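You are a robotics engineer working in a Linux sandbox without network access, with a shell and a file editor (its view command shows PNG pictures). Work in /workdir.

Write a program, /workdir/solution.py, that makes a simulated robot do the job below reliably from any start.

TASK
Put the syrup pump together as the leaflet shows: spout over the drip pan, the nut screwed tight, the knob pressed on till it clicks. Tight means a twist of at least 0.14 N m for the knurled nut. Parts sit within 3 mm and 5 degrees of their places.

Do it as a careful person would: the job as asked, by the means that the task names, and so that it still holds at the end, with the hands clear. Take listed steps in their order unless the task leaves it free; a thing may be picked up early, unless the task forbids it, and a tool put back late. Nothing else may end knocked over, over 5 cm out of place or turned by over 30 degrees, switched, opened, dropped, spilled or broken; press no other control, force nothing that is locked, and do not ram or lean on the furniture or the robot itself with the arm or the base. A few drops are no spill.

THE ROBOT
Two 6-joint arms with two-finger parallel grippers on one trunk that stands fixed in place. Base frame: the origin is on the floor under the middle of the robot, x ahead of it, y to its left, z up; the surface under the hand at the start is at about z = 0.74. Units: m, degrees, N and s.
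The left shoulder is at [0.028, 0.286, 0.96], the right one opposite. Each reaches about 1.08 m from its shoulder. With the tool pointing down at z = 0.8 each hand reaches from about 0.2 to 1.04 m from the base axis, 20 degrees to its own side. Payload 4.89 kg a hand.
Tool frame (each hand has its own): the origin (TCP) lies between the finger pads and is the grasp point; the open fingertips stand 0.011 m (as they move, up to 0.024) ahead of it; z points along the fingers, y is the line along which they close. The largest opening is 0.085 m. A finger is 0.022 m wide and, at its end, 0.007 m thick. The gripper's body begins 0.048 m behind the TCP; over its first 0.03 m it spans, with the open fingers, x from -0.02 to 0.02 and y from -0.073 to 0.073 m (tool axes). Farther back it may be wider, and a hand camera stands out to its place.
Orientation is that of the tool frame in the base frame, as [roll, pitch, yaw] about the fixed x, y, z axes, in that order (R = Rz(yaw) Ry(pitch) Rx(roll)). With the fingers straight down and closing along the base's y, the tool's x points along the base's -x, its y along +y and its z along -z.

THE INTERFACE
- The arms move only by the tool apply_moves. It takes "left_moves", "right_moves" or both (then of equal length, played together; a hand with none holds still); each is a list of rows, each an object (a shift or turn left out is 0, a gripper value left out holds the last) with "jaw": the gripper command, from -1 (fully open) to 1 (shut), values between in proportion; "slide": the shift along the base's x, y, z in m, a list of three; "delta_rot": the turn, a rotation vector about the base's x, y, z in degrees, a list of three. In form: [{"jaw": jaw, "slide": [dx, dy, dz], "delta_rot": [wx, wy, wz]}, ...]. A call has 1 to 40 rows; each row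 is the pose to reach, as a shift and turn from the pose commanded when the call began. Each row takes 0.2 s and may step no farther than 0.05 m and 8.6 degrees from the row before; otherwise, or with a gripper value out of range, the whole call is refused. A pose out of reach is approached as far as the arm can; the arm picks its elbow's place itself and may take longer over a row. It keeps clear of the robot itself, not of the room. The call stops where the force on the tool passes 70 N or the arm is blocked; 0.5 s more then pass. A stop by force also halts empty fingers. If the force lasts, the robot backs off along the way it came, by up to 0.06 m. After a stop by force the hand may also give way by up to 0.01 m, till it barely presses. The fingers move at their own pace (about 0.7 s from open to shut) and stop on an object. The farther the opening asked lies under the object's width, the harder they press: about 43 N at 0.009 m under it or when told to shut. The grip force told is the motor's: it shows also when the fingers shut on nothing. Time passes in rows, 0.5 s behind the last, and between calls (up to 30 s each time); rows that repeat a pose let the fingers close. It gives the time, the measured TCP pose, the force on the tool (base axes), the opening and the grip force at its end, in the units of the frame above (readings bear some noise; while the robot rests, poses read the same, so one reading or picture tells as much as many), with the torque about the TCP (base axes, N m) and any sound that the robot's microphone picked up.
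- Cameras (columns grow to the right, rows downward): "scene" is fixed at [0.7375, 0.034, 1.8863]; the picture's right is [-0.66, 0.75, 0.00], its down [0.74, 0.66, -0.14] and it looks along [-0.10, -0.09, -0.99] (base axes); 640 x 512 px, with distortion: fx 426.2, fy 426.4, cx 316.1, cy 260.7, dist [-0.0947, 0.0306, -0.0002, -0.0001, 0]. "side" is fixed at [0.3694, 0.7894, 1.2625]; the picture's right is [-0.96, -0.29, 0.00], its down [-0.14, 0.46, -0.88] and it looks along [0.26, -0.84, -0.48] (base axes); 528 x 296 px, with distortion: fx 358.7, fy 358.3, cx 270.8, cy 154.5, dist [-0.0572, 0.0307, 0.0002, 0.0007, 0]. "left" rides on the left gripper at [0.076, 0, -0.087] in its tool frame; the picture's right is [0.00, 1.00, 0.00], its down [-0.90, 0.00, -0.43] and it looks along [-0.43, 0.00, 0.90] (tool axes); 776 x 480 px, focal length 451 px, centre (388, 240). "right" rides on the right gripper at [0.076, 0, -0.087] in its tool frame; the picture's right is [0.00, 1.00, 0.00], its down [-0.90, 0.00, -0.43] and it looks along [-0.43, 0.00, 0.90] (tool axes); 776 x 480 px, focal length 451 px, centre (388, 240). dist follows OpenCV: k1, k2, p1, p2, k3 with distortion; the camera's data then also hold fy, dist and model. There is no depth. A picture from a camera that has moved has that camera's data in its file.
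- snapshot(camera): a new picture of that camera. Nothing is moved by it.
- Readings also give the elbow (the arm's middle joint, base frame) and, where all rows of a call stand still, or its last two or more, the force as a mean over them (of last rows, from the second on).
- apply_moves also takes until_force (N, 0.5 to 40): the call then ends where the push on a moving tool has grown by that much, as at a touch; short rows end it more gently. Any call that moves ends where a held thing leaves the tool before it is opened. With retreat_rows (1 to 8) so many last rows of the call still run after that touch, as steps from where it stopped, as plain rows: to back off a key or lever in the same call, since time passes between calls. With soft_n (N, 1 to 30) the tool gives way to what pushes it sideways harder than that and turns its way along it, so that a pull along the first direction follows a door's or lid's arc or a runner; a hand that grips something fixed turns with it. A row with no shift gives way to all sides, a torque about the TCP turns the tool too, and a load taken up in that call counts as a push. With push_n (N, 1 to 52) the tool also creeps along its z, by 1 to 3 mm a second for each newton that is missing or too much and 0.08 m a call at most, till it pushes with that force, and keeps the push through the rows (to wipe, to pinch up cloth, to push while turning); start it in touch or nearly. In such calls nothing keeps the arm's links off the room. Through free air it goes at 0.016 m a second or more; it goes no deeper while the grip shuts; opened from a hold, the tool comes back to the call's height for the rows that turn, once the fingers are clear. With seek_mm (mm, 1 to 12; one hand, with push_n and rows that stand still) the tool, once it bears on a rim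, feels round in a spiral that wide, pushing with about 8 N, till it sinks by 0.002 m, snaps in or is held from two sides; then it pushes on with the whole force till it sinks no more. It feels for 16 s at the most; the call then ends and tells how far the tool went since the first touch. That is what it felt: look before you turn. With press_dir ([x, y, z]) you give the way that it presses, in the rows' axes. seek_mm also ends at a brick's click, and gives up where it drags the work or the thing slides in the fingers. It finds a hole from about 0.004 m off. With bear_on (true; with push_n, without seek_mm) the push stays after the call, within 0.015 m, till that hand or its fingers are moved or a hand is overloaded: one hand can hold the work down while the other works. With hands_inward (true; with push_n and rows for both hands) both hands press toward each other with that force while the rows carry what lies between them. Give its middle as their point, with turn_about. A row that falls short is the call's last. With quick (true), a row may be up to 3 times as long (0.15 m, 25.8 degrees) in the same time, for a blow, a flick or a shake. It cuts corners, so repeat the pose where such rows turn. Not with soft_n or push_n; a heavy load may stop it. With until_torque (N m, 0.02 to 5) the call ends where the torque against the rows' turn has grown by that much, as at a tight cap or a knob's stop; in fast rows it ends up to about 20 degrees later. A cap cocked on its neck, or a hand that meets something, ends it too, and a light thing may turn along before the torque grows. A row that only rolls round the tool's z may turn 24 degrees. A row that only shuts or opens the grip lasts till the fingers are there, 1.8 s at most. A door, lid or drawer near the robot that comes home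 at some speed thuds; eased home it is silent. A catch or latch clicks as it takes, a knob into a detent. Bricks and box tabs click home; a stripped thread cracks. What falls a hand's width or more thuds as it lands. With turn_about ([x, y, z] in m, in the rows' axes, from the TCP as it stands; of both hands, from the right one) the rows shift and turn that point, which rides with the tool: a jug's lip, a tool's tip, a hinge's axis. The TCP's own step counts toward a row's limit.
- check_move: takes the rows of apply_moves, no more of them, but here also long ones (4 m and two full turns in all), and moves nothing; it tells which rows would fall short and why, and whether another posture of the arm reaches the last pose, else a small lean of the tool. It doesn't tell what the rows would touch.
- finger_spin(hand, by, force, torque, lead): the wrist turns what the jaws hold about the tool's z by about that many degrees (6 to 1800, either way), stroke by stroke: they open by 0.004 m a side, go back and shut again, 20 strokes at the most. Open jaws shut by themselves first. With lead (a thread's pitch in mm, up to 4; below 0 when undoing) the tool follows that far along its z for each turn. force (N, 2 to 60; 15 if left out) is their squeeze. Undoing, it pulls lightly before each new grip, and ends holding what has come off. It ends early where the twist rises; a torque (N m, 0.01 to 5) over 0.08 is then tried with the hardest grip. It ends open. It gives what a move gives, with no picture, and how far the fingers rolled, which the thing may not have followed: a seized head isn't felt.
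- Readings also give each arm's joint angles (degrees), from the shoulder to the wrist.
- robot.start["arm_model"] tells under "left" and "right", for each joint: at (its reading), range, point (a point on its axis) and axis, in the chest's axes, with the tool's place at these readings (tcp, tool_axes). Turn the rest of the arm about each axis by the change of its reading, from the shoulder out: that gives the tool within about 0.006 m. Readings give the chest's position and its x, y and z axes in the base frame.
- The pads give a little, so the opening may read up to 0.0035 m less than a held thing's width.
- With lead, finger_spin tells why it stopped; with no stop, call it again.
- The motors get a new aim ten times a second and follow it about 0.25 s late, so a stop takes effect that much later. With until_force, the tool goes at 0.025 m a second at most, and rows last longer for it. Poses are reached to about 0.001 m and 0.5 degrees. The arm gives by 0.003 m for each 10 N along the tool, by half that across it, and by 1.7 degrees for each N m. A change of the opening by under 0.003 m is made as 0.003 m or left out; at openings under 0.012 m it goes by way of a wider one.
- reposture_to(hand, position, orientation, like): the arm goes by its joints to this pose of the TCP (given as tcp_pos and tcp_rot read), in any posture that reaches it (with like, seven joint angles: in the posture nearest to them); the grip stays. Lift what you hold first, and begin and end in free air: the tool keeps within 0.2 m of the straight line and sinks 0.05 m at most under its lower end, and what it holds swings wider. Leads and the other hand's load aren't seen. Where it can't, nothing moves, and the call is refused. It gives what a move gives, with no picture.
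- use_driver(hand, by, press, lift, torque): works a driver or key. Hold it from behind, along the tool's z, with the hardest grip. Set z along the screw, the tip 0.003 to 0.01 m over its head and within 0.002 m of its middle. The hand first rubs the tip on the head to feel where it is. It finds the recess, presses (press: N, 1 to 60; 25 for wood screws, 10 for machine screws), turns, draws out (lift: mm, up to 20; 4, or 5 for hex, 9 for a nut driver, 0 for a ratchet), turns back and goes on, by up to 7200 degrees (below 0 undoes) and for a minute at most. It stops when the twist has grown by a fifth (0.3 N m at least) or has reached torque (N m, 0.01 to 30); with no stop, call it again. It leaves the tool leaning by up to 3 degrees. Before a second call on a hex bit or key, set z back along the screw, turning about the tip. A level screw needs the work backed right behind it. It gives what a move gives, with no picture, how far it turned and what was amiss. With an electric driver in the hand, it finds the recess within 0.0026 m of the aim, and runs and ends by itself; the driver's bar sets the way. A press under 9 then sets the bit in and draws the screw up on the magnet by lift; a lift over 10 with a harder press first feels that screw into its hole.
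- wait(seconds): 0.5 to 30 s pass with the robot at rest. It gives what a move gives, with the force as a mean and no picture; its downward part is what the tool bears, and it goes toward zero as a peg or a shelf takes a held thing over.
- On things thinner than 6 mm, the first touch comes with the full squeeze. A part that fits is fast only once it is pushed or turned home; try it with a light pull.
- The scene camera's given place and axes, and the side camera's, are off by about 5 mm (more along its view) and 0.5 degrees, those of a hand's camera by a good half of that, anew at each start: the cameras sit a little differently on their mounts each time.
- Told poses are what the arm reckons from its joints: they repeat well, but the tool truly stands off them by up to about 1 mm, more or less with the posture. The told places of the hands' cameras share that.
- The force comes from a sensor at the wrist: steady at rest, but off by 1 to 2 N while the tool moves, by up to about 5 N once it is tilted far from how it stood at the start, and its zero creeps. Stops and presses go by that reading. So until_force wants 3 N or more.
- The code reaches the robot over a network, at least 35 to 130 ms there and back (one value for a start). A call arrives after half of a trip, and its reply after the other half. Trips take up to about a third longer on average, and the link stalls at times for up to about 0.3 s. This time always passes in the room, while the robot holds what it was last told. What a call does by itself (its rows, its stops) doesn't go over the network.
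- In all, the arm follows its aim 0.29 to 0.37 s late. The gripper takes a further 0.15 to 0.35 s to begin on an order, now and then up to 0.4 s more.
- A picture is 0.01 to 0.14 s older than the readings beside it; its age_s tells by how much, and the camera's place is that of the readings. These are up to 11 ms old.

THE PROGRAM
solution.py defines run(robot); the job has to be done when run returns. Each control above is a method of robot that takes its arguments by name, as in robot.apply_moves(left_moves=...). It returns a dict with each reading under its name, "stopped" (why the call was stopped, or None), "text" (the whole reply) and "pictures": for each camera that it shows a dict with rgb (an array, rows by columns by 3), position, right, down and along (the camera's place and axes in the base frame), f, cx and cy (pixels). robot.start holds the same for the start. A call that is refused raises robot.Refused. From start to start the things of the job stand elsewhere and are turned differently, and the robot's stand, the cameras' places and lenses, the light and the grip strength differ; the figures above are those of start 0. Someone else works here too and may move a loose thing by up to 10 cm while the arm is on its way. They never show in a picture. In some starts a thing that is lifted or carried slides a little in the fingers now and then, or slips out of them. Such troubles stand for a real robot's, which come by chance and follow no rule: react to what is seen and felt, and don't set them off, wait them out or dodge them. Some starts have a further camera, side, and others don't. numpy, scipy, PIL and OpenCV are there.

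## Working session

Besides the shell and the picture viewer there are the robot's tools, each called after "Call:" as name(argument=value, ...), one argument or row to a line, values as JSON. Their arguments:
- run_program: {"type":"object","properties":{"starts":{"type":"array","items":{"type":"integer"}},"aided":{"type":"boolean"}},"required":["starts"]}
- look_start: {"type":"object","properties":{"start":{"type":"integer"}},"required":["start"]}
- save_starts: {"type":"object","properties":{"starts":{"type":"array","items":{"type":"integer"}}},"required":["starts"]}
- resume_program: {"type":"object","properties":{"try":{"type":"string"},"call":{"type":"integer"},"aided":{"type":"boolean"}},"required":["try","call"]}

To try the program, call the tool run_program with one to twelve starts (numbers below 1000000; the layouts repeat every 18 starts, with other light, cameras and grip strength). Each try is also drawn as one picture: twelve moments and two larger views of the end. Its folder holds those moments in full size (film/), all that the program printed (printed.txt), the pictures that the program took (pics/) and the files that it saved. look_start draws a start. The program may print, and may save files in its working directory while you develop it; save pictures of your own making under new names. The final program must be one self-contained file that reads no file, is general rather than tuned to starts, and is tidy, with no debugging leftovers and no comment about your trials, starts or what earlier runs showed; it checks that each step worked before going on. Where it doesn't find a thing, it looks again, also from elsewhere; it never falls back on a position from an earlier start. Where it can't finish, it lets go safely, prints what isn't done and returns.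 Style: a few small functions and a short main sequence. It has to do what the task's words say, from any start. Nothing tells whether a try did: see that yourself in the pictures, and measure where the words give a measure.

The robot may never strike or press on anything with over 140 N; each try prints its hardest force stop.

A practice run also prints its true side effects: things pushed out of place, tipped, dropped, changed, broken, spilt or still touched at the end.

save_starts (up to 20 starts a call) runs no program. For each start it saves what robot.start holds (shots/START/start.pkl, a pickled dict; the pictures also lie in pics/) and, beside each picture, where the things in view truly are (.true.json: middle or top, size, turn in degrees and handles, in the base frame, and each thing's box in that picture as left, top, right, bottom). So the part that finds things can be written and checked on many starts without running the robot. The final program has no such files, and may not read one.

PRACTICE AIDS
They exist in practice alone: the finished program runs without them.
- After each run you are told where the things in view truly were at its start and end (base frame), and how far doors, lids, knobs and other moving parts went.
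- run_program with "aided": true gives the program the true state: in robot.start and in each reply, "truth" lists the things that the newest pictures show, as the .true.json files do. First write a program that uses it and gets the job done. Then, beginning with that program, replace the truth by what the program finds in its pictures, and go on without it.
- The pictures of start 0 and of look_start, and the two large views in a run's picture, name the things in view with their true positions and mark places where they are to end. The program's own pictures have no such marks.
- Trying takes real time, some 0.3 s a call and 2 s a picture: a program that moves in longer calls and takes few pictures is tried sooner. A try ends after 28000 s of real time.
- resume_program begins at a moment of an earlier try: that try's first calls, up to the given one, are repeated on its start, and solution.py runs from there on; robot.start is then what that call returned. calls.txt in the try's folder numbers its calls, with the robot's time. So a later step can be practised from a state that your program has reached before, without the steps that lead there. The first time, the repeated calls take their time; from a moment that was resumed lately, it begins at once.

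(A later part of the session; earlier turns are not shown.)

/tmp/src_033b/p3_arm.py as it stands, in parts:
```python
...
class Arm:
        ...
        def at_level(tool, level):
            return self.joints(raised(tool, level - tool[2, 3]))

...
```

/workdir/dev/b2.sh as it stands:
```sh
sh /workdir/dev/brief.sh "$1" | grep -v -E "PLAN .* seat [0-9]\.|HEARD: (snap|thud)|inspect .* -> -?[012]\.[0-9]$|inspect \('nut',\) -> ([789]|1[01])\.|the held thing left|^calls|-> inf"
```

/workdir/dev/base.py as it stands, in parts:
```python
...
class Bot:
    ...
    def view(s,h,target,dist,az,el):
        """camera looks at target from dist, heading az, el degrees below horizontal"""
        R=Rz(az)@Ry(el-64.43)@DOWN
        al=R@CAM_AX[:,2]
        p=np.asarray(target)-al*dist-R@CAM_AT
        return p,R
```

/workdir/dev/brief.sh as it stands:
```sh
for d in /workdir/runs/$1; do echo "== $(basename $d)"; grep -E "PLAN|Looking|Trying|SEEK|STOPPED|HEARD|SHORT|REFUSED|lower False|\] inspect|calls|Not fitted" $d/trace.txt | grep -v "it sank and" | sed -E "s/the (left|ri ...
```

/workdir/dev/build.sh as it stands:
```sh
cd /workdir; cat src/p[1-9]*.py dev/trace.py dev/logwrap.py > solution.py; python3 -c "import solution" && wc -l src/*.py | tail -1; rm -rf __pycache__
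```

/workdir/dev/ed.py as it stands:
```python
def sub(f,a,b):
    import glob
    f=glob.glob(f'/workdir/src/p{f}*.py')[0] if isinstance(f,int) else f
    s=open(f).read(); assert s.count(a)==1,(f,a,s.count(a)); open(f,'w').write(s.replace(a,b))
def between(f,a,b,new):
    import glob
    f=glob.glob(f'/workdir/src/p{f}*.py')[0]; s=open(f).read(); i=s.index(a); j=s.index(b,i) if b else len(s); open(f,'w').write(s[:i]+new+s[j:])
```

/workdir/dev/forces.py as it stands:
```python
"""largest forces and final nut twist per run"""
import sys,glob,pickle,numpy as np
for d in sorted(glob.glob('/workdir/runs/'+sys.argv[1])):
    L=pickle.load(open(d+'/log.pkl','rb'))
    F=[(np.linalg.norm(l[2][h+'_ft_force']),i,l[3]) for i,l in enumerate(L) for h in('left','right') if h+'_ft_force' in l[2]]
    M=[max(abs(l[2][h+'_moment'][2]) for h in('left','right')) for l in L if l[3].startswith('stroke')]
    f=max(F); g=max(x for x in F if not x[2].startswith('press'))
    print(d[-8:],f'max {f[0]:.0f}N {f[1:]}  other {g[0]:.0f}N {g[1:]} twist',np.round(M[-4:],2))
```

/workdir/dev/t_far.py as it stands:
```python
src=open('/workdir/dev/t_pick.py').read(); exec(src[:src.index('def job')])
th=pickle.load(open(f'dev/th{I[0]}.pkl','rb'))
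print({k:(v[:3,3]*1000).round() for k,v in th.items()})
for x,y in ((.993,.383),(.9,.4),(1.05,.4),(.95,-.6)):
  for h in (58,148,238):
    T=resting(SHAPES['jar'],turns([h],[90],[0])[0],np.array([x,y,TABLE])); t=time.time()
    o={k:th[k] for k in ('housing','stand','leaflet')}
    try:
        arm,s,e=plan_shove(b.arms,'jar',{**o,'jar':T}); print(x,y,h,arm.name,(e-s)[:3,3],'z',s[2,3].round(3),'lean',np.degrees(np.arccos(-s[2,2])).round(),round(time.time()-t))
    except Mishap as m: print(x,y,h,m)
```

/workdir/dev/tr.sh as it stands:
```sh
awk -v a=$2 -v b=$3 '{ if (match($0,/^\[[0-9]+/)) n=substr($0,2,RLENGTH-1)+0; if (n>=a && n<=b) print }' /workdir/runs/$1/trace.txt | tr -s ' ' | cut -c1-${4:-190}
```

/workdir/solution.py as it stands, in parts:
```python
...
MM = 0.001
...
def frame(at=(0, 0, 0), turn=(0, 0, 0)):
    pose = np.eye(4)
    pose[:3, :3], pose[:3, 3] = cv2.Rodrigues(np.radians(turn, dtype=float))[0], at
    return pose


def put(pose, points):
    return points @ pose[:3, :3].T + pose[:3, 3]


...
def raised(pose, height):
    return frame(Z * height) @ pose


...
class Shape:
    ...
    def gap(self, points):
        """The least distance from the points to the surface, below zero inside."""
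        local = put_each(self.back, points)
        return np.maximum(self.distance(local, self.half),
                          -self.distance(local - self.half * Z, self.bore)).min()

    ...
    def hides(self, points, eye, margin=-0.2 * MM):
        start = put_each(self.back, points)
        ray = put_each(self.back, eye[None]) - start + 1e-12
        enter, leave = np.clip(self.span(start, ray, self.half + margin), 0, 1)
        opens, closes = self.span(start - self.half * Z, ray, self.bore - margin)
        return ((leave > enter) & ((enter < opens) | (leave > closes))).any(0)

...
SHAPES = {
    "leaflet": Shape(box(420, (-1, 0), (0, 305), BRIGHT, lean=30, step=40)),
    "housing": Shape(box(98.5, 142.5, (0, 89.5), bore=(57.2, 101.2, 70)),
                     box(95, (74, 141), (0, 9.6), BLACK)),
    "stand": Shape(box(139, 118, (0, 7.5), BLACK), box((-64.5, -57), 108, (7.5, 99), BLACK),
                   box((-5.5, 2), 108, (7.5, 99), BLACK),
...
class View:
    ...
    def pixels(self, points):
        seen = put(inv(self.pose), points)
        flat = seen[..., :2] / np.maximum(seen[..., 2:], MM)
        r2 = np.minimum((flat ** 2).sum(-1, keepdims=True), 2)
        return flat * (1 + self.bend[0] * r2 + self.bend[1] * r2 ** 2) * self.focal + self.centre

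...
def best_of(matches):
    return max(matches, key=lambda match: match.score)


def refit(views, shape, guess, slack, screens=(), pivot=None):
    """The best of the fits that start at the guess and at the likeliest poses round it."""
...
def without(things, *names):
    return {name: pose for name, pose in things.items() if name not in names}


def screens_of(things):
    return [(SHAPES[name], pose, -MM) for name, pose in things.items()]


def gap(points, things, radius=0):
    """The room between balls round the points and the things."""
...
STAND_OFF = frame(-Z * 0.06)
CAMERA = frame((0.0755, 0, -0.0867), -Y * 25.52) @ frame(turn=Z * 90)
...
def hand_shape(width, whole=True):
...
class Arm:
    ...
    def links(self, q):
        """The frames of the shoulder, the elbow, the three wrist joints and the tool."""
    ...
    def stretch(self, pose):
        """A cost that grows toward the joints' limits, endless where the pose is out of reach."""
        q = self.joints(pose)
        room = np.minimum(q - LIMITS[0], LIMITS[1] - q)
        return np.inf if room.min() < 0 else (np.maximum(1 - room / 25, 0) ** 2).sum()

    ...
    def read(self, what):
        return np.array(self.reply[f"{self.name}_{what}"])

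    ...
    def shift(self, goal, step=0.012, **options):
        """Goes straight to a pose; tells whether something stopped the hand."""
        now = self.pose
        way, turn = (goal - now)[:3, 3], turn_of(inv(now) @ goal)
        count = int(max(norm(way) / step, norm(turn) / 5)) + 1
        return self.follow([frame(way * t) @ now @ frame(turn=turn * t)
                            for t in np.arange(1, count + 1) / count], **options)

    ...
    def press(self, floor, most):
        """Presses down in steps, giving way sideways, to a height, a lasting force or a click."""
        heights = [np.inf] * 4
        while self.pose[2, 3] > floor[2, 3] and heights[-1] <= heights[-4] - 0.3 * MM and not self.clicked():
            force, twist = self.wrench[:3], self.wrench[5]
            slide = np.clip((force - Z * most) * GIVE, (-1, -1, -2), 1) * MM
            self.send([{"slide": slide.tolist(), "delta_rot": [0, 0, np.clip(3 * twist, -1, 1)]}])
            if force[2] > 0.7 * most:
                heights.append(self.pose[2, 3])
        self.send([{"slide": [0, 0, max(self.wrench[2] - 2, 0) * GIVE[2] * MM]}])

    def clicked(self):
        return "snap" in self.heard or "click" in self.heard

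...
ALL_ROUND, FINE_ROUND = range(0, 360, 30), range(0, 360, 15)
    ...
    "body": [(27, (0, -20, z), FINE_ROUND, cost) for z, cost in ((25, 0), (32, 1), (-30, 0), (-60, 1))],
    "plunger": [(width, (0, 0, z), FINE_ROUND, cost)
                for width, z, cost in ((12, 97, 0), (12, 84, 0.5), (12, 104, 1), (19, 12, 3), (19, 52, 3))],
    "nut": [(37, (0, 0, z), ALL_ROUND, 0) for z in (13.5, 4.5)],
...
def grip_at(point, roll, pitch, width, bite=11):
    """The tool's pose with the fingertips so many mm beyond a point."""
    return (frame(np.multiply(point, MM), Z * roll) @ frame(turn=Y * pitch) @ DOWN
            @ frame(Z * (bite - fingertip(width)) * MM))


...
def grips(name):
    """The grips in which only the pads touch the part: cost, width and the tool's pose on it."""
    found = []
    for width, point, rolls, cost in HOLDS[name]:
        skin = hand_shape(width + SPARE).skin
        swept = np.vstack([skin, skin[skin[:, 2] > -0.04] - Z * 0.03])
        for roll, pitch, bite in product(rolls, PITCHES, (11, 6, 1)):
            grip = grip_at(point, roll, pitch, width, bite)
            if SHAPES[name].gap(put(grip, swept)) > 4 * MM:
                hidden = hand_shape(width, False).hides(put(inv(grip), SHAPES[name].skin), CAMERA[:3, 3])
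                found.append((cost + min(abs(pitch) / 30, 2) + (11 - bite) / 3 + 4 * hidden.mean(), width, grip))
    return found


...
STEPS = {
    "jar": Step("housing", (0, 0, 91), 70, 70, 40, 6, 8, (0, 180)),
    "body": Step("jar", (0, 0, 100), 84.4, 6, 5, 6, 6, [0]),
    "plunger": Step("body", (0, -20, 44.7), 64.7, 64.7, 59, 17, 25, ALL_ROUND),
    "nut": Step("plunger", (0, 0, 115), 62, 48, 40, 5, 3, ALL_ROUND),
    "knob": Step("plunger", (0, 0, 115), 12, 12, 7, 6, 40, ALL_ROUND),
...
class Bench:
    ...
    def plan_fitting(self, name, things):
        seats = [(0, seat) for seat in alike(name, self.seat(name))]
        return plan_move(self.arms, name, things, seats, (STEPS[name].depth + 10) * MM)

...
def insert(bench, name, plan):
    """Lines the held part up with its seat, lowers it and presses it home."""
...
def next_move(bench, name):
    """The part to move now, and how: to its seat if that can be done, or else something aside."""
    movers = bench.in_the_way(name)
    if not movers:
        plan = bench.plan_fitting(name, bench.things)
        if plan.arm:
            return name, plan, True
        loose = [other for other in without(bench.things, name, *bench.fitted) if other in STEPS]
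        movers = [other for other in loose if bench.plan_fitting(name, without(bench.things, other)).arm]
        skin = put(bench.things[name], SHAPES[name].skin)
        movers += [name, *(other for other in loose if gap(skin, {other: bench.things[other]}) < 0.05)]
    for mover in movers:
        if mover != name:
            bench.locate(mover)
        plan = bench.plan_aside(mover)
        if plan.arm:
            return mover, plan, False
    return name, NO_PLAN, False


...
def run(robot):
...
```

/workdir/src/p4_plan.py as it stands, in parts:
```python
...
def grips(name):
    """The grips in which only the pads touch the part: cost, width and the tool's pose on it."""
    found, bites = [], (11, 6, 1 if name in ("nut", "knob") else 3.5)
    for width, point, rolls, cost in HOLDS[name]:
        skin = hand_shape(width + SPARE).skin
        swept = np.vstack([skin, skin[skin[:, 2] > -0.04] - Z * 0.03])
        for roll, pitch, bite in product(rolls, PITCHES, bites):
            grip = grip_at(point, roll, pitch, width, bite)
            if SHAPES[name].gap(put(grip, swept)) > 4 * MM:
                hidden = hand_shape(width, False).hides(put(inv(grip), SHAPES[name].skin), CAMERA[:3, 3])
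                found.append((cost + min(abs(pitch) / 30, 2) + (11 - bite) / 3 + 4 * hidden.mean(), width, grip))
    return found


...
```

```bash
cd /workdir && export OMP_NUM_THREADS=1 OPENBLAS_NUM_THREADS=1; sed -i 's/^for x,y in .*/th["leaflet"][:2,3]=.946,-.157\nfor x,y in ((.993,.183),(.99,.4),(1.05,.4),(1.0,-.6)):/' dev/t_far.py; python3 dev/t_far.py
```

```text
{'leaflet': array([863., 131., 740.]), 'housing': array([619., -19., 740.]), 'stand': array([ 626., -213.,  740.]), 'jar': array([632., 137., 739.]), 'body': array([ 737., -400.,  771.]), 'plunger': array([ 644., -257.,  748.]), 'nut': array([514., 294., 740.]), 'knob': array([ 411., -365.,  740.])}
0.993 0.183 58 left [ 0.008  0.06  -0.   ] z 0.768 lean 30.0 5
0.993 0.183 148 left [ 0.023  0.056 -0.   ] z 0.77 lean 21.0 6
0.993 0.183 238 left [-0.148 -0.062  0.   ] z 0.8 lean 34.0 5
0.99 0.4 58 left [-0.139  0.08   0.   ] z 0.802 lean 21.0 5
0.99 0.4 148 left [-0.016 -0.058 -0.   ] z 0.77 lean 21.0 5
0.99 0.4 238 left [-0.139 -0.08  -0.   ] z 0.802 lean 21.0 5
1.05 0.4 58 left [0.   0.06 0.  ] z 0.768 lean 30.0 5
1.05 0.4 148 left [0.016 0.058 0.   ] z 0.77 lean 21.0 5
1.05 0.4 238 left [0.016 0.058 0.   ] z 0.77 lean 21.0 5
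1.0 -0.6 58 right [ 0.008  0.06  -0.   ] z 0.77 lean 21.0 5
1.0 -0.6 148 right [ 0.008  0.06  -0.   ] z 0.77 lean 21.0 5
1.0 -0.6 238 right [ 0.008  0.06  -0.   ] z 0.77 lean 21.0 5
```

View /workdir/pics/a.png

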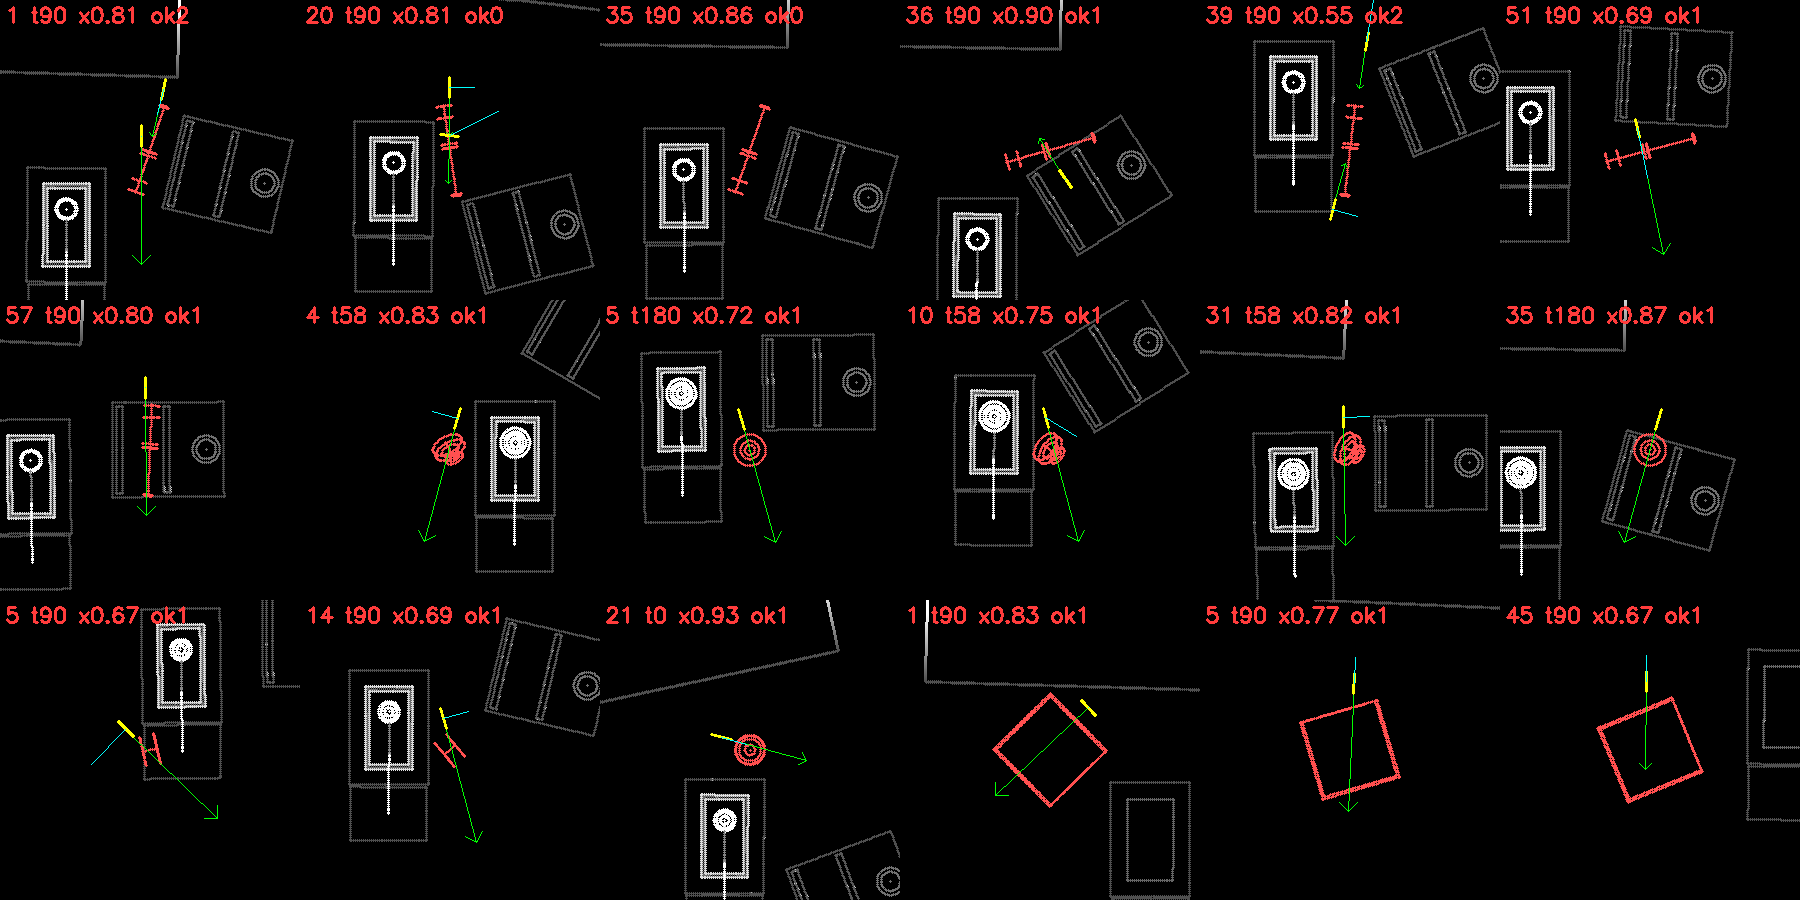

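```bash
cd /workdir && awk 'length>104 {print FILENAME":"FNR": "length": "$0}' src/p*.py
```

```text
src/p2_see.py:97: 107:         return np.r_[edges, patches], np.r_[5 + ways, colours], np.repeat((1, 0.3) / (counts + 20), counts)
src/p2_see.py:152: 106:                 slopes = (([view.pixels(put(p, points)) for p in nudged] - pixels) * normals).sum(2) * 100
src/p3_arm.py:42: 105:     rims = [((y, z), (y + 1.6 * way, z)) for y, way in ((45.2, -1), (48.6, 1)) for z in range(-24, 4, 3)]
src/p3_arm.py:123: 109:         tools = [self.links(q)[-1] for q in np.linspace(first, last, int(abs(last - first).max() / 2.5) + 2)]
src/p3_arm.py:125: 108:         up, down = [[at_level(tools[end], level) for level in np.linspace(tools[end][2, 3], levels[end], 9)]
src/p3_arm.py:153: 112:         gone = "left the tool" in str(self.reply["stopped"]) or self.read("gripper_width") < self.width * MM / 2
src/p3_arm.py:198: 109:         while self.pose[2, 3] > floor[2, 3] and heights[-1] <= heights[-4] - 0.3 * MM and not self.clicked():
src/p4_plan.py:14: 109:             *[(3, (x, y, 90 + abs(x)), (0, 180), 4 + abs(x) / 3) for x in (0, -9, 9) for y in (-48.5, 48.5)],
src/p4_plan.py:18: 108:                 for width, z, cost in ((12, 97, 0), (12, 84, 0.5), (12, 104, 1), (19, 12, 3), (19, 52, 3))],
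src/p4_plan.py:53: 105:                 hidden = hand_shape(width, False).hides(put(inv(grip), SHAPES[name].skin), CAMERA[:3, 3])
src/p4_plan.py:54: 113:                 found.append((cost + min(abs(pitch) / 30, 2) + (11 - bite) / 3 + 4 * hidden.mean(), width, grip))
src/p4_plan.py:60: 105:     return [tool, tool @ frame(-Z * 0.025), tool @ STAND_OFF, raised(tool, rise / 2), raised(tool, rise)]
src/p4_plan.py:91: 105:     """Ways of pushing a part, along or off the nearest thing: cost, the tool's first pose, its shift."""
src/p4_plan.py:101: 106:                 tool = lane @ frame((behind, aside * MM, 0), (roll, pitch, 0)) @ grip_at(0, spin, 0, 0, 0)
src/p4_plan.py:126: 110:                 options.append((100 / len(run) + arm.stretch(run[len(run) // 2]) + abs(pitch) / 10, arm, run))
src/p4_plan.py:134: 106:     """Arm and pose for each of two views of a thing, rather from one side; none if it is out of reach."""
src/p5_bench.py:147: 112:         seen = best_of(refit(views, SHAPES[name], pose, (2, 2, 4, lean, lean, 1), screens_of(self.things), pose)
src/p6_work.py:170: 105:         movers = [other for other in loose if bench.plan_fitting(name, without(bench.things, other)).arm]
```

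```bash
cd /workdir && python3 - <<'E'
import sys; sys.path.insert(0,'dev')
from ed import *
sub(2,'''        return np.r_[edges, patches], np.r_[5 + ways, colours], np.repeat((1, 0.3) / (counts + 20), counts)
''','''        weights = np.repeat((1, 0.3) / (counts + 20), counts)
        return np.r_[edges, patches], np.r_[5 + ways, colours], weights
''')
sub(2,'''                slopes = (([view.pixels(put(p, points)) for p in nudged] - pixels) * normals).sum(2) * 100
''','''                moves = [view.pixels(put(p, points)) for p in nudged] - pixels
                slopes = (moves * normals).sum(2) * 100
''')
sub(3,'''    rims = [((y, z), (y + 1.6 * way, z)) for y, way in ((45.2, -1), (48.6, 1)) for z in range(-24, 4, 3)]
''','''    rims = [((y, z), (beside, z)) for y, beside in ((45.2, 43.6), (48.6, 50.2)) for z in range(-24, 4, 3)]
''')
sub(3,'''    rims = [((y, z), (beside, z)) for y, beside in ((45.2, 43.6), (48.6, 50.2)) for z in range(-24, 4, 3)]
''','''    rims = [((on, z), (off, z)) for on, off in ((45.2, 43.6), (48.6, 50.2)) for z in range(-24, 4, 3)]
''')
sub(3,'''        tools = [self.links(q)[-1] for q in np.linspace(first, last, int(abs(last - first).max() / 2.5) + 2)]
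''','''        count = int(abs(last - first).max() / 2.5) + 2
        tools = [self.links(q)[-1] for q in np.linspace(first, last, count)]
''')
sub(3,'''[[at_level(tools[end], level) for level in np.linspace(tools[end][2, 3], levels[end], 9)]''','''[[at_level(tools[end], z) for z in np.linspace(tools[end][2, 3], levels[end], 9)]''')
sub(3,'''        gone = "left the tool" in str(self.reply["stopped"]) or self.read("gripper_width") < self.width * MM / 2
        if self.load and gone:
''','''        closed = self.read("gripper_width") < self.width * MM / 2
        if self.load and (closed or "left the tool" in str(self.reply["stopped"])):
''')
sub(3,'''        heights = [np.inf] * 4
        while self.pose[2, 3] > floor[2, 3] and heights[-1] <= heights[-4] - 0.3 * MM and not self.clicked():
''','''        heights = [np.inf] * 4
        while self.pose[2, 3] > floor[2, 3] and heights[-1] <= heights[-4] - 0.3 and not self.clicked():
''')
sub(3,'heights.append(self.pose[2, 3])','heights.append(self.pose[2, 3] / MM)')
sub(4,'''4 + abs(x) / 3) for x in (0, -9, 9) for y in (-48.5, 48.5)],''','''4 + abs(x) / 3)
              for x in (0, -9, 9) for y in (-48.5, 48.5)],''')
sub(4,'''    "plunger": [(width, (0, 0, z), FINE_ROUND, cost)
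                for width, z, cost in ((12''','''    "plunger": [(width, (0, 0, z), FINE_ROUND, cost) for width, z, cost in
                ((12''')
sub(4,'''                hidden = hand_shape(width, False).hides(put(inv(grip), SHAPES[name].skin), CAMERA[:3, 3])
                found.append((cost + min(abs(pitch) / 30, 2) + (11 - bite) / 3 + 4 * hidden.mean(), width, grip))
''','''                hidden = hand_shape(width, False).hides(put(inv(grip), shape.skin), CAMERA[:3, 3])
                awkward = min(abs(pitch) / 30, 2) + (11 - bite) / 3 + 4 * hidden.mean()
                found.append((cost + awkward, width, grip))
''')
sub(4,'if SHAPES[name].gap(put(grip, swept))','if shape.gap(put(grip, skin))')
sub(4,'''        swept = np.vstack([skin, skin[''','''        skin = np.vstack([skin, skin[''')
sub(4,'''    found, bites = [], (11,''','''    shape, found, bites = SHAPES[name], [], (11,''')
sub(4,'''    return [tool, tool @ frame(-Z * 0.025), tool @ STAND_OFF, raised(tool, rise / 2), raised(tool, rise)]''','''    coming = [tool, tool @ frame(-Z * 0.025), tool @ STAND_OFF]
    return [*coming, raised(tool, rise / 2), raised(tool, rise)]''')
sub(4,'''nearest thing: cost, the tool's first pose, its shift."""''','''nearest thing: cost, first pose and shift."""''')
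sub(4,'''                tool = lane @ frame((behind, aside * MM, 0), (roll, pitch, 0)) @ grip_at(0, spin, 0, 0, 0)
''','''                tips = lane @ frame((behind, aside * MM, 0), (roll, pitch, 0))
                tool = tips @ grip_at(0, spin, 0, 0, 0)
''')
sub(4,'''                options.append((100 / len(run) + arm.stretch(run[len(run) // 2]) + abs(pitch) / 10, arm, run))
''','''                cost = 100 / len(run) + arm.stretch(run[len(run) // 2]) + abs(pitch) / 10
                options.append((cost, arm, run))
''')
sub(4,'''"""Arm and pose for each of two views of a thing, rather from one side; none if it is out of reach."""''','''"""Arm and pose for two views of a thing, rather from one side; none if it is out of reach."""''')
sub(5,'''        seen = best_of(refit(views, SHAPES[name], pose, (2, 2, 4, lean, lean, 1), screens_of(self.things), pose)
                       for pose in poses)
''','''        slack, screens = (2, 2, 4, lean, lean, 1), screens_of(self.things)
        seen = best_of(refit(views, SHAPES[name], pose, slack, screens, pose) for pose in poses)
''')
sub(6,'''        movers = [other for other in loose if bench.plan_fitting(name, without(bench.things, other)).arm]''','''        movers = [part for part in loose if bench.plan_fitting(name, without(bench.things, part)).arm]''')
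sub(6,'''[other for other in without(bench.things, name, *bench.fitted) if other in STEPS]''','''[part for part in without(bench.things, name, *bench.fitted) if part in STEPS]''')
sub(6,'''*(other for other in loose if gap(skin, {other: bench.things[other]}) < 0.05)]''','''*(part for part in loose if gap(skin, {part: bench.things[part]}) < 0.05)]''')
E
awk 'length>104 {print FILENAME":"FNR": "length}' src/p*.py; sh dev/build.sh; python3 -m pyflakes src/../solution.py 2>&1 | head
```

```text
 1345 total
python3.13: No module named pyflakes
```

Call:
run_program(
  starts=[150,151,152,153,154,155,156,157,158,159,160,161],
  aided=true,
)

```text
start 150: the program ran to its end; ended at 779 s after 368 calls; force stops 0; side effects: none; picture: runs/034_start150/film.png
truly, at the start (base frame, m): syrup jar middle [0.884, 0.245, 0.79], turned -111.0 degrees; pump body middle [0.793, 0.159, 0.766], turned 78.0 degrees; plunger middle [0.778, -0.314, 0.805], turned -62.0 degrees; knurled nut middle [0.638, 0.165, 0.749], turned 173.0 degrees; pump knob middle [0.685, -0.529, 0.754], turned 59.0 degrees; pump stand middle [0.755, -0.272, 0.79], turned -62.0 degrees
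truly, at the end (base frame, m): syrup jar middle [0.82, -0.07, 0.81], turned -91.0 degrees; pump body middle [0.789, -0.069, 0.841], turned -92.0 degrees; plunger middle [0.84, -0.071, 0.897], turned -5.0 degrees; knurled nut middle [0.84, -0.071, 0.902], turned 139.0 degrees; pump knob middle [0.84, -0.07, 0.957], turned 59.0 degrees
The pump is put together.

start 151: the program ran to its end; ended at 832 s after 381 calls; force stops 0; side effects: none; picture: runs/034_start151/film.png
truly, at the start (base frame, m): syrup jar middle [0.663, 0.127, 0.79], turned -27.0 degrees; pump body middle [0.534, -0.262, 0.766], turned -157.0 degrees; plunger middle [0.782, -0.293, 0.805], turned -94.0 degrees; knurled nut middle [0.659, 0.353, 0.749], turned 72.0 degrees; pump knob middle [0.697, -0.424, 0.754], turned 18.0 degrees; pump stand middle [0.785, -0.245, 0.79], turned -94.0 degrees
truly, at the end (base frame, m): syrup jar middle [0.72, -0.07, 0.81], turned -91.0 degrees; pump body middle [0.689, -0.069, 0.841], turned -92.0 degrees; plunger middle [0.74, -0.071, 0.897], turned -77.0 degrees; knurled nut middle [0.74, -0.071, 0.902], turned -77.0 degrees; pump knob middle [0.74, -0.071, 0.957], turned -73.0 degrees
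The pump is put together.

start 152: the program ran to its end; ended at 768 s after 366 calls; force stops 0; side effects: none; picture: runs/034_start152/film.png
truly, at the start (base frame, m): syrup jar middle [0.768, 0.194, 0.79], turned -173.0 degrees; pump body middle [0.631, -0.267, 0.766], turned -58.0 degrees; plunger middle [0.783, -0.297, 0.805], turned -93.0 degrees; knurled nut middle [0.656, 0.186, 0.749], turned 168.0 degrees; pump knob middle [0.614, -0.357, 0.754], turned 143.0 degrees; pump stand middle [0.786, -0.249, 0.79], turned -93.0 degrees
truly, at the end (base frame, m): syrup jar middle [0.72, -0.07, 0.81], turned -91.0 degrees; pump body middle [0.69, -0.069, 0.841], turned -92.0 degrees; plunger middle [0.74, -0.071, 0.897], turned -66.0 degrees; knurled nut middle [0.741, -0.071, 0.902], turned 134.0 degrees; pump knob middle [0.74, -0.071, 0.957], turned 144.0 degrees
The pump is put together.

start 153: the program ran to its end; ended at 1704 s after 635 calls; force stops 0; side effects: none; picture: runs/034_start153/film.png
truly, at the start (base frame, m): syrup jar middle [0.714, 0.235, 0.79], turned -136.0 degrees; pump body middle [0.89, -0.05, 0.766], turned 142.0 degrees; plunger middle [0.755, -0.188, 0.805], turned -90.0 degrees; knurled nut middle [0.622, 0.14, 0.749], turned 88.0 degrees; pump knob middle [0.675, -0.261, 0.754], turned -166.0 degrees; pump stand middle [0.755, -0.14, 0.79], turned -90.0 degrees
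truly, at the end (base frame, m): syrup jar middle [0.72, 0.03, 0.81], turned -91.0 degrees; pump body middle [0.688, 0.031, 0.841], turned -92.0 degrees; plunger middle [0.739, 0.029, 0.897], turned -174.0 degrees; knurled nut middle [0.739, 0.029, 0.902], turned -63.0 degrees; pump knob middle [0.739, 0.029, 0.957], turned 125.0 degrees
The pump is put together.

start 154: the program ran to its end; ended at 734 s after 360 calls; force stops 0; side effects: none; picture: runs/034_start154/film.png
truly, at the start (base frame, m): syrup jar middle [0.397, -0.048, 0.79], turned 80.0 degrees; pump body middle [0.437, -0.165, 0.765], turned -99.0 degrees; plunger middle [0.694, -0.344, 0.805], turned -92.0 degrees; knurled nut middle [0.543, 0.058, 0.749], turned 146.0 degrees; pump knob middle [0.593, -0.424, 0.754], turned 40.0 degrees; leaflet middle [0.902, -0.013, 0.873], turned -89.0 degrees; pump stand middle [0.696, -0.296, 0.79], turned -92.0 degrees
truly, at the end (base frame, m): syrup jar middle [0.62, -0.12, 0.81], turned 89.0 degrees; pump body middle [0.589, -0.119, 0.841], turned -92.0 degrees; plunger middle [0.641, -0.121, 0.897], turned 37.0 degrees; knurled nut middle [0.641, -0.121, 0.902], turned 56.0 degrees; pump knob middle [0.641, -0.121, 0.957], turned 131.0 degrees
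The pump is put together.

start 155: the program ran to its end; ended at 1048 s after 495 calls; force stops 0; side effects: none; picture: runs/034_start155/film.png
truly, at the start (base frame, m): syrup jar middle [0.632, 0.367, 0.79], turned 45.0 degrees; pump body middle [0.425, -0.297, 0.766], turned 7.0 degrees; plunger middle [0.584, -0.348, 0.805], turned -88.0 degrees; knurled nut middle [0.723, 0.067, 0.749], turned 0.0 degrees; pump knob middle [0.712, -0.443, 0.754], turned -151.0 degrees; pump stand middle [0.583, -0.3, 0.79], turned -88.0 degrees
truly, at the end (base frame, m): syrup jar middle [0.67, -0.12, 0.81], turned -91.0 degrees; pump body middle [0.639, -0.119, 0.841], turned -92.0 degrees; plunger middle [0.689, -0.121, 0.897], turned 7.0 degrees; knurled nut middle [0.69, -0.121, 0.902], turned -17.0 degrees; pump knob middle [0.689, -0.121, 0.957], turned 59.0 degrees
The pump is put together.

start 156: the program ran to its end; ended at 835 s after 390 calls; force stops 0; side effects: none; picture: runs/034_start156/film.png
truly, at the start (base frame, m): syrup jar middle [0.738, 0.258, 0.79], turned 55.0 degrees; pump body middle [0.998, 0.052, 0.766], turned 3.0 degrees; plunger middle [0.905, -0.271, 0.805], turned -70.0 degrees; knurled nut middle [0.851, 0.243, 0.749], turned -27.0 degrees; pump knob middle [0.75, -0.316, 0.754], turned 147.0 degrees
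truly, at the end (base frame, m): syrup jar middle [0.82, -0.02, 0.81], turned 89.0 degrees; pump body middle [0.788, -0.019, 0.841], turned -92.0 degrees; plunger middle [0.839, -0.021, 0.898], turned 28.0 degrees; knurled nut middle [0.839, -0.021, 0.902], turned -85.0 degrees; pump knob middle [0.839, -0.021, 0.957], turned 149.0 degrees
The pump is put together.

start 157: the program ran to its end; ended at 823 s after 385 calls; force stops 0; side effects: none; picture: runs/034_start157/film.png
truly, at the start (base frame, m): syrup jar middle [0.479, 0.334, 0.79], turned 127.0 degrees; pump body middle [0.597, -0.146, 0.766], turned -156.0 degrees; plunger middle [0.773, -0.167, 0.805], turned -89.0 degrees; knurled nut middle [0.76, 0.326, 0.749], turned 168.0 degrees; pump knob middle [0.47, -0.256, 0.754], turned 128.0 degrees; pump stand middle [0.772, -0.119, 0.79], turned -89.0 degrees
truly, at the end (base frame, m): syrup jar middle [0.67, 0.03, 0.81], turned 89.0 degrees; pump body middle [0.639, 0.031, 0.841], turned -92.0 degrees; plunger middle [0.69, 0.029, 0.897], turned 179.0 degrees; knurled nut middle [0.69, 0.029, 0.902], turned -13.0 degrees; pump knob middle [0.69, 0.029, 0.957], turned -142.0 degrees
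The pump is put together.

start 158: the program ran to its end; ended at 781 s after 376 calls; force stops 0; side effects: none; picture: runs/034_start158/film.png
truly, at the start (base frame, m): syrup jar middle [0.803, 0.537, 0.79], turned 53.0 degrees; pump body middle [0.642, 0.119, 0.765], turned -76.0 degrees; plunger middle [0.946, -0.059, 0.805], turned -121.0 degrees; knurled nut middle [0.761, 0.37, 0.749], turned -165.0 degrees; pump knob middle [0.868, -0.245, 0.754], turned -161.0 degrees
truly, at the end (base frame, m): syrup jar middle [0.82, 0.08, 0.81], turned 89.0 degrees; pump body middle [0.79, 0.081, 0.841], turned -92.0 degrees; plunger middle [0.841, 0.079, 0.897], turned -161.0 degrees; knurled nut middle [0.841, 0.079, 0.902], turned 44.0 degrees; pump knob middle [0.841, 0.079, 0.957], turned -131.0 degrees
The pump is put together.

start 159: the program ran to its end; ended at 953 s after 455 calls; force stops 0; side effects: none; picture: runs/034_start159/film.png
truly, at the start (base frame, m): syrup jar middle [0.761, 0.296, 0.79], turned -73.0 degrees; pump body middle [0.737, -0.129, 0.821], turned 165.0 degrees; plunger middle [0.805, -0.288, 0.805], turned -90.0 degrees; knurled nut middle [0.557, 0.204, 0.749], turned 64.0 degrees; pump knob middle [0.838, -0.434, 0.754], turned 113.0 degrees; pump stand middle [0.805, -0.24, 0.79], turned -90.0 degrees
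truly, at the end (base frame, m): syrup jar middle [0.77, -0.07, 0.81], turned -91.0 degrees; pump body middle [0.738, -0.07, 0.841], turned -91.0 degrees; plunger middle [0.789, -0.071, 0.897], turned -23.0 degrees; knurled nut middle [0.789, -0.071, 0.902], turned -76.0 degrees; pump knob middle [0.789, -0.071, 0.957], turned 115.0 degrees
The pump is put together.

start 160: the program ran to its end; ended at 907 s after 433 calls; force stops 0; side effects: none; picture: runs/034_start160/film.png
truly, at the start (base frame, m): syrup jar middle [0.748, 0.195, 0.79], turned 84.0 degrees; pump body middle [0.751, -0.307, 0.766], turned -112.0 degrees; plunger middle [0.884, -0.167, 0.805], turned -64.0 degrees; knurled nut middle [0.714, 0.352, 0.749], turned -52.0 degrees; pump knob middle [0.555, -0.112, 0.754], turned -177.0 degrees
truly, at the end (base frame, m): syrup jar middle [0.72, -0.02, 0.81], turned -91.0 degrees; pump body middle [0.689, -0.019, 0.841], turned -92.0 degrees; plunger middle [0.74, -0.021, 0.897], turned -47.0 degrees; knurled nut middle [0.74, -0.021, 0.902], turned -16.0 degrees; pump knob middle [0.74, -0.021, 0.957], turned 93.0 degrees
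The pump is put together.

start 161: the program ran to its end; ended at 805 s after 370 calls; force stops 0; side effects: none; picture: runs/034_start161/film.png
truly, at the start (base frame, m): syrup jar middle [0.684, 0.315, 0.79], turned 89.0 degrees; pump body middle [0.834, -0.136, 0.807], turned -163.0 degrees; plunger middle [0.755, -0.288, 0.805], turned -90.0 degrees; knurled nut middle [0.71, 0.133, 0.749], turned 30.0 degrees; pump knob middle [0.65, -0.384, 0.754], turned -106.0 degrees; pump stand middle [0.755, -0.24, 0.79], turned -90.0 degrees
truly, at the end (base frame, m): syrup jar middle [0.72, -0.07, 0.81], turned 89.0 degrees; pump body middle [0.689, -0.069, 0.841], turned -91.0 degrees; plunger middle [0.741, -0.071, 0.897], turned -114.0 degrees; knurled nut middle [0.74, -0.071, 0.902], turned -38.0 degrees; pump knob middle [0.741, -0.071, 0.957], turned -16.0 degrees
The pump is put together.
```

```bash
cd /workdir; cp -r src /tmp/src_034; sh dev/b2.sh '034_*' | cut -c1-170; python3 dev/forces.py '034*'
```

```text
== 034_start150
== 034_start151
[129 lower ] SEEK [': [-0.0028, -0.0021, -0.0069]']
Trying again: the knob has been moved
== 034_start152
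[125 lower ] SEEK [': [-0.0012, 0.0003, -0.0064]']
== 034_start153
Looking whether it fell into its seat: the knob left the fingers
[396 956s] PLAN SHOVE knob
[467 1224s] PLAN SHOVE knob
Trying again: no hand gets at the knob
[528 1472s] PLAN SHOVE knob
Trying again: the knob sits askew in the fingers
== 034_start154
== 034_start155
Looking whether it fell into its seat: the jar left the fingers
[92 244s] PLAN jar seat 11.6 left 3 [  5.  48. 103.] lean 45 45
[211 459s] inspect ('body',) -> 3.1
Looking whether it fell into its seat: the nut left the fingers
[323 684s] PLAN nut ASIDE 7.3 left 37 [-1.  2.  0.] lean 30 60
Trying again: the nut left the fingers
== 034_start156
[92 213s] PLAN body ASIDE 3.9 left 27 [  0. -20. -30.] lean 26 26
[155 lower ] SEEK [': [-0.0002, 0.0034, -0.0069]']
== 034_start157
Trying again: the knob has been moved
== 034_start158
== 034_start159
[37 118s] PLAN body ASIDE 0.2 right 27 [  0. -20.  25.] lean 37 50
Trying again: the nut left the fingers
[366 796s] inspect ('nut',) -> 3.0
Trying again: the fingers missed the knob
[437 lower ] SEEK [': [-0.0023, -0.0013, -0.0108]']
== 034_start160
Looking whether it fell into its seat: the jar left the fingers
== 034_start161
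[193 lower ] SEEK [': [0.0027, 0.0015, -0.0651]']
start150 max 24N (200, 'press ')  other 12N (193, 'lower ') twist [0.22 0.25 0.27 0.32]
start151 max 25N (199, 'press ')  other 12N (192, 'lower ') twist [0.26 0.28 0.27 0.98]
start152 max 25N (196, 'press ')  other 9N (189, 'lower ') twist [0.09 0.25 0.25 0.91]
start153 max 30N (624, 'press ')  other 15N (188, 'lower ') twist [0.21 0.23 0.22 0.45]
start154 max 26N (198, 'press ')  other 8N (189, 'lower ') twist [0.22 0.23 0.25 0.45]
start155 max 24N (269, 'press ')  other 9N (258, 'lower ') twist [0.26 0.28 0.26 0.44]
start156 max 25N (227, 'press ')  other 11N (220, 'lower ') twist [0.25 0.26 0.24 0.61]
start157 max 32N (374, 'press ')  other 7N (186, 'lower ') twist [0.24 0.27 0.26 0.48]
start158 max 26N (365, 'press ')  other 10N (196, 'lower ') twist [0.26 0.19 0.1  0.4 ]
start159 max 25N (233, 'press ')  other 10N (224, 'lower ') twist [0.25 0.24 0.24 0.36]
start160 max 30N (422, 'press ')  other 14N (240, 'lower ') twist [0.24 0.27 0.28 0.44]
start161 max 25N (202, 'press ')  other 6N (293, 'stroke ') twist [0.2  0.25 0.23 0.35]
```

```bash
cd /workdir && sh dev/tr.sh 034_start153 345 640 | cut -c1-190 | grep -v "housing\|leaflet" | head -120
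```

```text
[396 956s] locate 5.6 sh 0.62 moved 0.2mm 0.2d knob [762.4 -58. 757. ] yaw 28.9 tilt 59.7 ERR [ 2.4 -2. 0. ] yaw 143.0 tilt 58
[396 956s] locate 4.4 sh 0.49 moved 6.0mm 2.2d knob [645.4 33.2 797.1] yaw 103.0 tilt 77.3 ERR [-114.6 89.2 40.1] yaw 143.0 tilt 58
[396 956s] locate 4.3 sh 0.51 moved 2.7mm 0.2d knob [641.1 32.2 796.1] yaw 65.6 tilt 58.7 ERR [-118.9 88.2 39.1] yaw 143.0 tilt 58
[396 956s] locate 4.4 sh 0.57 moved 0.3mm 0.0d knob [652.2 40.7 800. ] yaw -121.9 tilt 74.3 ERR [-107.8 96.7 43. ] yaw 143.0 tilt 58
[396 956s] locate 11.7 sh 0.68 moved 5.1mm 0.5d stand [ 757.6 -143.2 788.7] yaw -89.8 tilt 0.4 ERR [ 3.6 -2.2 -1.3] yaw -90.0 tilt 0
[396 956s] PLAN SHOVE knob
[467 1224s] locate 5.1 sh 0.51 moved 1.3mm 0.9d knob [720.7 -44.5 755.8] yaw -61.7 tilt 91.3 ERR [-2.3 2.5 -2.2] yaw 106.0 tilt 48
[467 1224s] locate 4.9 sh 0.52 moved 1.1mm 1.6d knob [649.7 33. 799.2] yaw 97.9 tilt 76.7 ERR [-73.3 80. 41.2] yaw 106.0 tilt 48
[467 1224s] locate 4.7 sh 0.58 moved 0.3mm 0.3d knob [645.4 34.2 778.7] yaw -0.0 tilt 55.1 ERR [-77.6 81.2 20.7] yaw 106.0 tilt 48
[467 1224s] locate 4.8 sh 0.62 moved 0.3mm 0.0d knob [655.6 49.5 799.1] yaw 56.2 tilt 62.5 ERR [-67.4 96.5 41.1] yaw 106.0 tilt 48
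[467 1224s] locate 12.5 sh 0.71 moved 5.1mm 0.2d stand [ 753.1 -141. 788.1] yaw -89.9 tilt 0.5 ERR [-0.9 0. -1.9] yaw -90.0 tilt 0
[467 1224s] PLAN SHOVE knob
Trying again: no hand gets at the knob
[528 1472s] locate 4.6 sh 0.57 moved 2.5mm 4.6d knob [719.3 -46.6 756.5] yaw 25.9 tilt 55.0 ERR [-3.7 0.4 -1.5] yaw 106.0 tilt 48
[528 1472s] locate 5.1 sh 0.55 moved 0.7mm 0.8d knob [717.1 -45.1 756.2] yaw 35.0 tilt 57.6 ERR [-5.9 1.9 -1.8] yaw 106.0 tilt 48
[528 1472s] locate 5.0 sh 0.61 moved 0.6mm 0.3d knob [648.2 31. 785.9] yaw -0.0 tilt 53.2 ERR [-74.8 78. 27.9] yaw 106.0 tilt 48
[528 1472s] locate 4.6 sh 0.61 moved 0.5mm 0.2d knob [655.1 50. 800.2] yaw 55.8 tilt 62.2 ERR [-67.9 97. 42.2] yaw 106.0 tilt 48
[528 1472s] locate 11.3 sh 0.70 moved 0.9mm 0.2d stand [ 753.6 -141.8 788.1] yaw -90.1 tilt 0.5 ERR [-0.4 -0.8 -1.9] yaw -90.0 tilt 0
[528 1472s] PLAN SHOVE knob
[549 1559s] locate 6.1 sh 0.59 moved 0.4mm 1.0d knob [848.5 -66. 757.5] yaw -14.8 tilt 58.0 ERR [-2.5 -1. 0.5] yaw 90.0 tilt 57
[549 1559s] locate 9.4 sh 0.60 moved 1.0mm 0.1d stand [ 753.7 -142.7 788.1] yaw -90.1 tilt 0.4 ERR [-0.3 -1.7 -1.9] yaw -90.0 tilt 0
[549 1559s] PLAN knob seat 4.0 right 39 [ 0. 0. 18.] lean 2 60
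[555 1572s] sight 2.3 sh 0.55 moved 2.8mm 0.0d plunger [740.3 29.7 897.4] yaw 90.5 tilt 1.9 ERR [ 1.3 0.7 -0.6] yaw -174.0 tilt 0
[563 1589s] pre 3.4 sh 0.48 moved 2.1mm 0.2d knob [848.8 -63.9 757.5] yaw -14.6 tilt 58.0 ERR [ -2.2 1.1 -49.5] yaw 90.0 tilt 57
Trying again: the knob sits askew in the fingers
[580 1628s] locate 1.5 sh 0.31 moved 0.5mm 0.1d knob [849. -63.9 808.1] yaw -14.8 tilt 58.3 ERR [ 300. -333.9 51.1] yaw 93.0 tilt 61
[580 1628s] locate 6.9 sh 0.63 moved 0.8mm 2.0d knob [549.8 269.2 756.9] yaw -16.3 tilt 59.7 ERR [ 0.8 -0.8 -0.1] yaw 93.0 tilt 61
[580 1628s] PLAN knob seat 1.1 left 39 [ 0. 0. 18.] lean 43 15
[586 1640s] sight 3.2 sh 0.57 moved 1.6mm 0.1d plunger [741.5 29.1 898.5] yaw 90.6 tilt 1.8 ERR [2.5 0.1 0.5] yaw -174.0 tilt 0
[594 1655s] pre 4.4 sh 0.59 moved 0.8mm 0.2d knob [549.3 269.8 757.1] yaw -15.6 tilt 58.0 ERR [ 0.3 -0.2 -49.9] yaw 93.0 tilt 61
[596 1656s] load 3.4 sh 0.52 moved 2.0mm 1.5d knob [549.1 269.8 808.6] yaw -15.4 tilt 59.6 ERR [ 0.1 -0.2 2.6] yaw 93.0 tilt 61
[599 1662s] load 3.3 sh 0.54 moved 1.0mm 1.0d knob [739.6 29.4 990.4] yaw 0.5 tilt 0.6 ERR [-1.4 -0.6 1.4] yaw 124.0 tilt 2
[606 1669s] load 3.5 sh 0.56 moved 1.1mm 0.2d knob [739.8 28.6 973.6] yaw 0.4 tilt 0.0 ERR [-1.2 -1.4 1.6] yaw 124.0 tilt 1
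[613 1676s] press 6N steps 7 over floor 10.9 -> -1.8 side [-1.5 -0.5] peak [1.6, -1.4, 0.4] end [-0.7 -0.5 0.2 0.05 -0.11 0.01]
[614 1676s] lower True [-1.1 -0.5 3.2]
[624 press ] HEARD: snap
[625 1686s] press 40N steps 11 over floor 6.2 -> 3.7 side [-0.7 0.1] peak [1.3, 0.1, 30.3] end [ 1.7 -0.3 7.8 0.1 -0.43 0.02]
[633 1696s] inspect 7.6 sh 0.70 moved 0.3mm 0.1d knob [739.6 29.2 957.5] yaw 90.6 tilt 0.1 ERR [0.6 0.2 0.5] yaw 125.0 tilt 0
[633 1696s] inspect 0.4 sh 0.39 moved 0.4mm 0.0d plunger [741.1 29.1 898.5] yaw 90.6 tilt 1.8 ERR [2.1 0.1 1.5] yaw -174.0 tilt 0
[633 1696s] inspect ('knob',) -> 0.0
The pump is put together.
calls 636 pictures 133 clock 1704.0 cpu 1332
```

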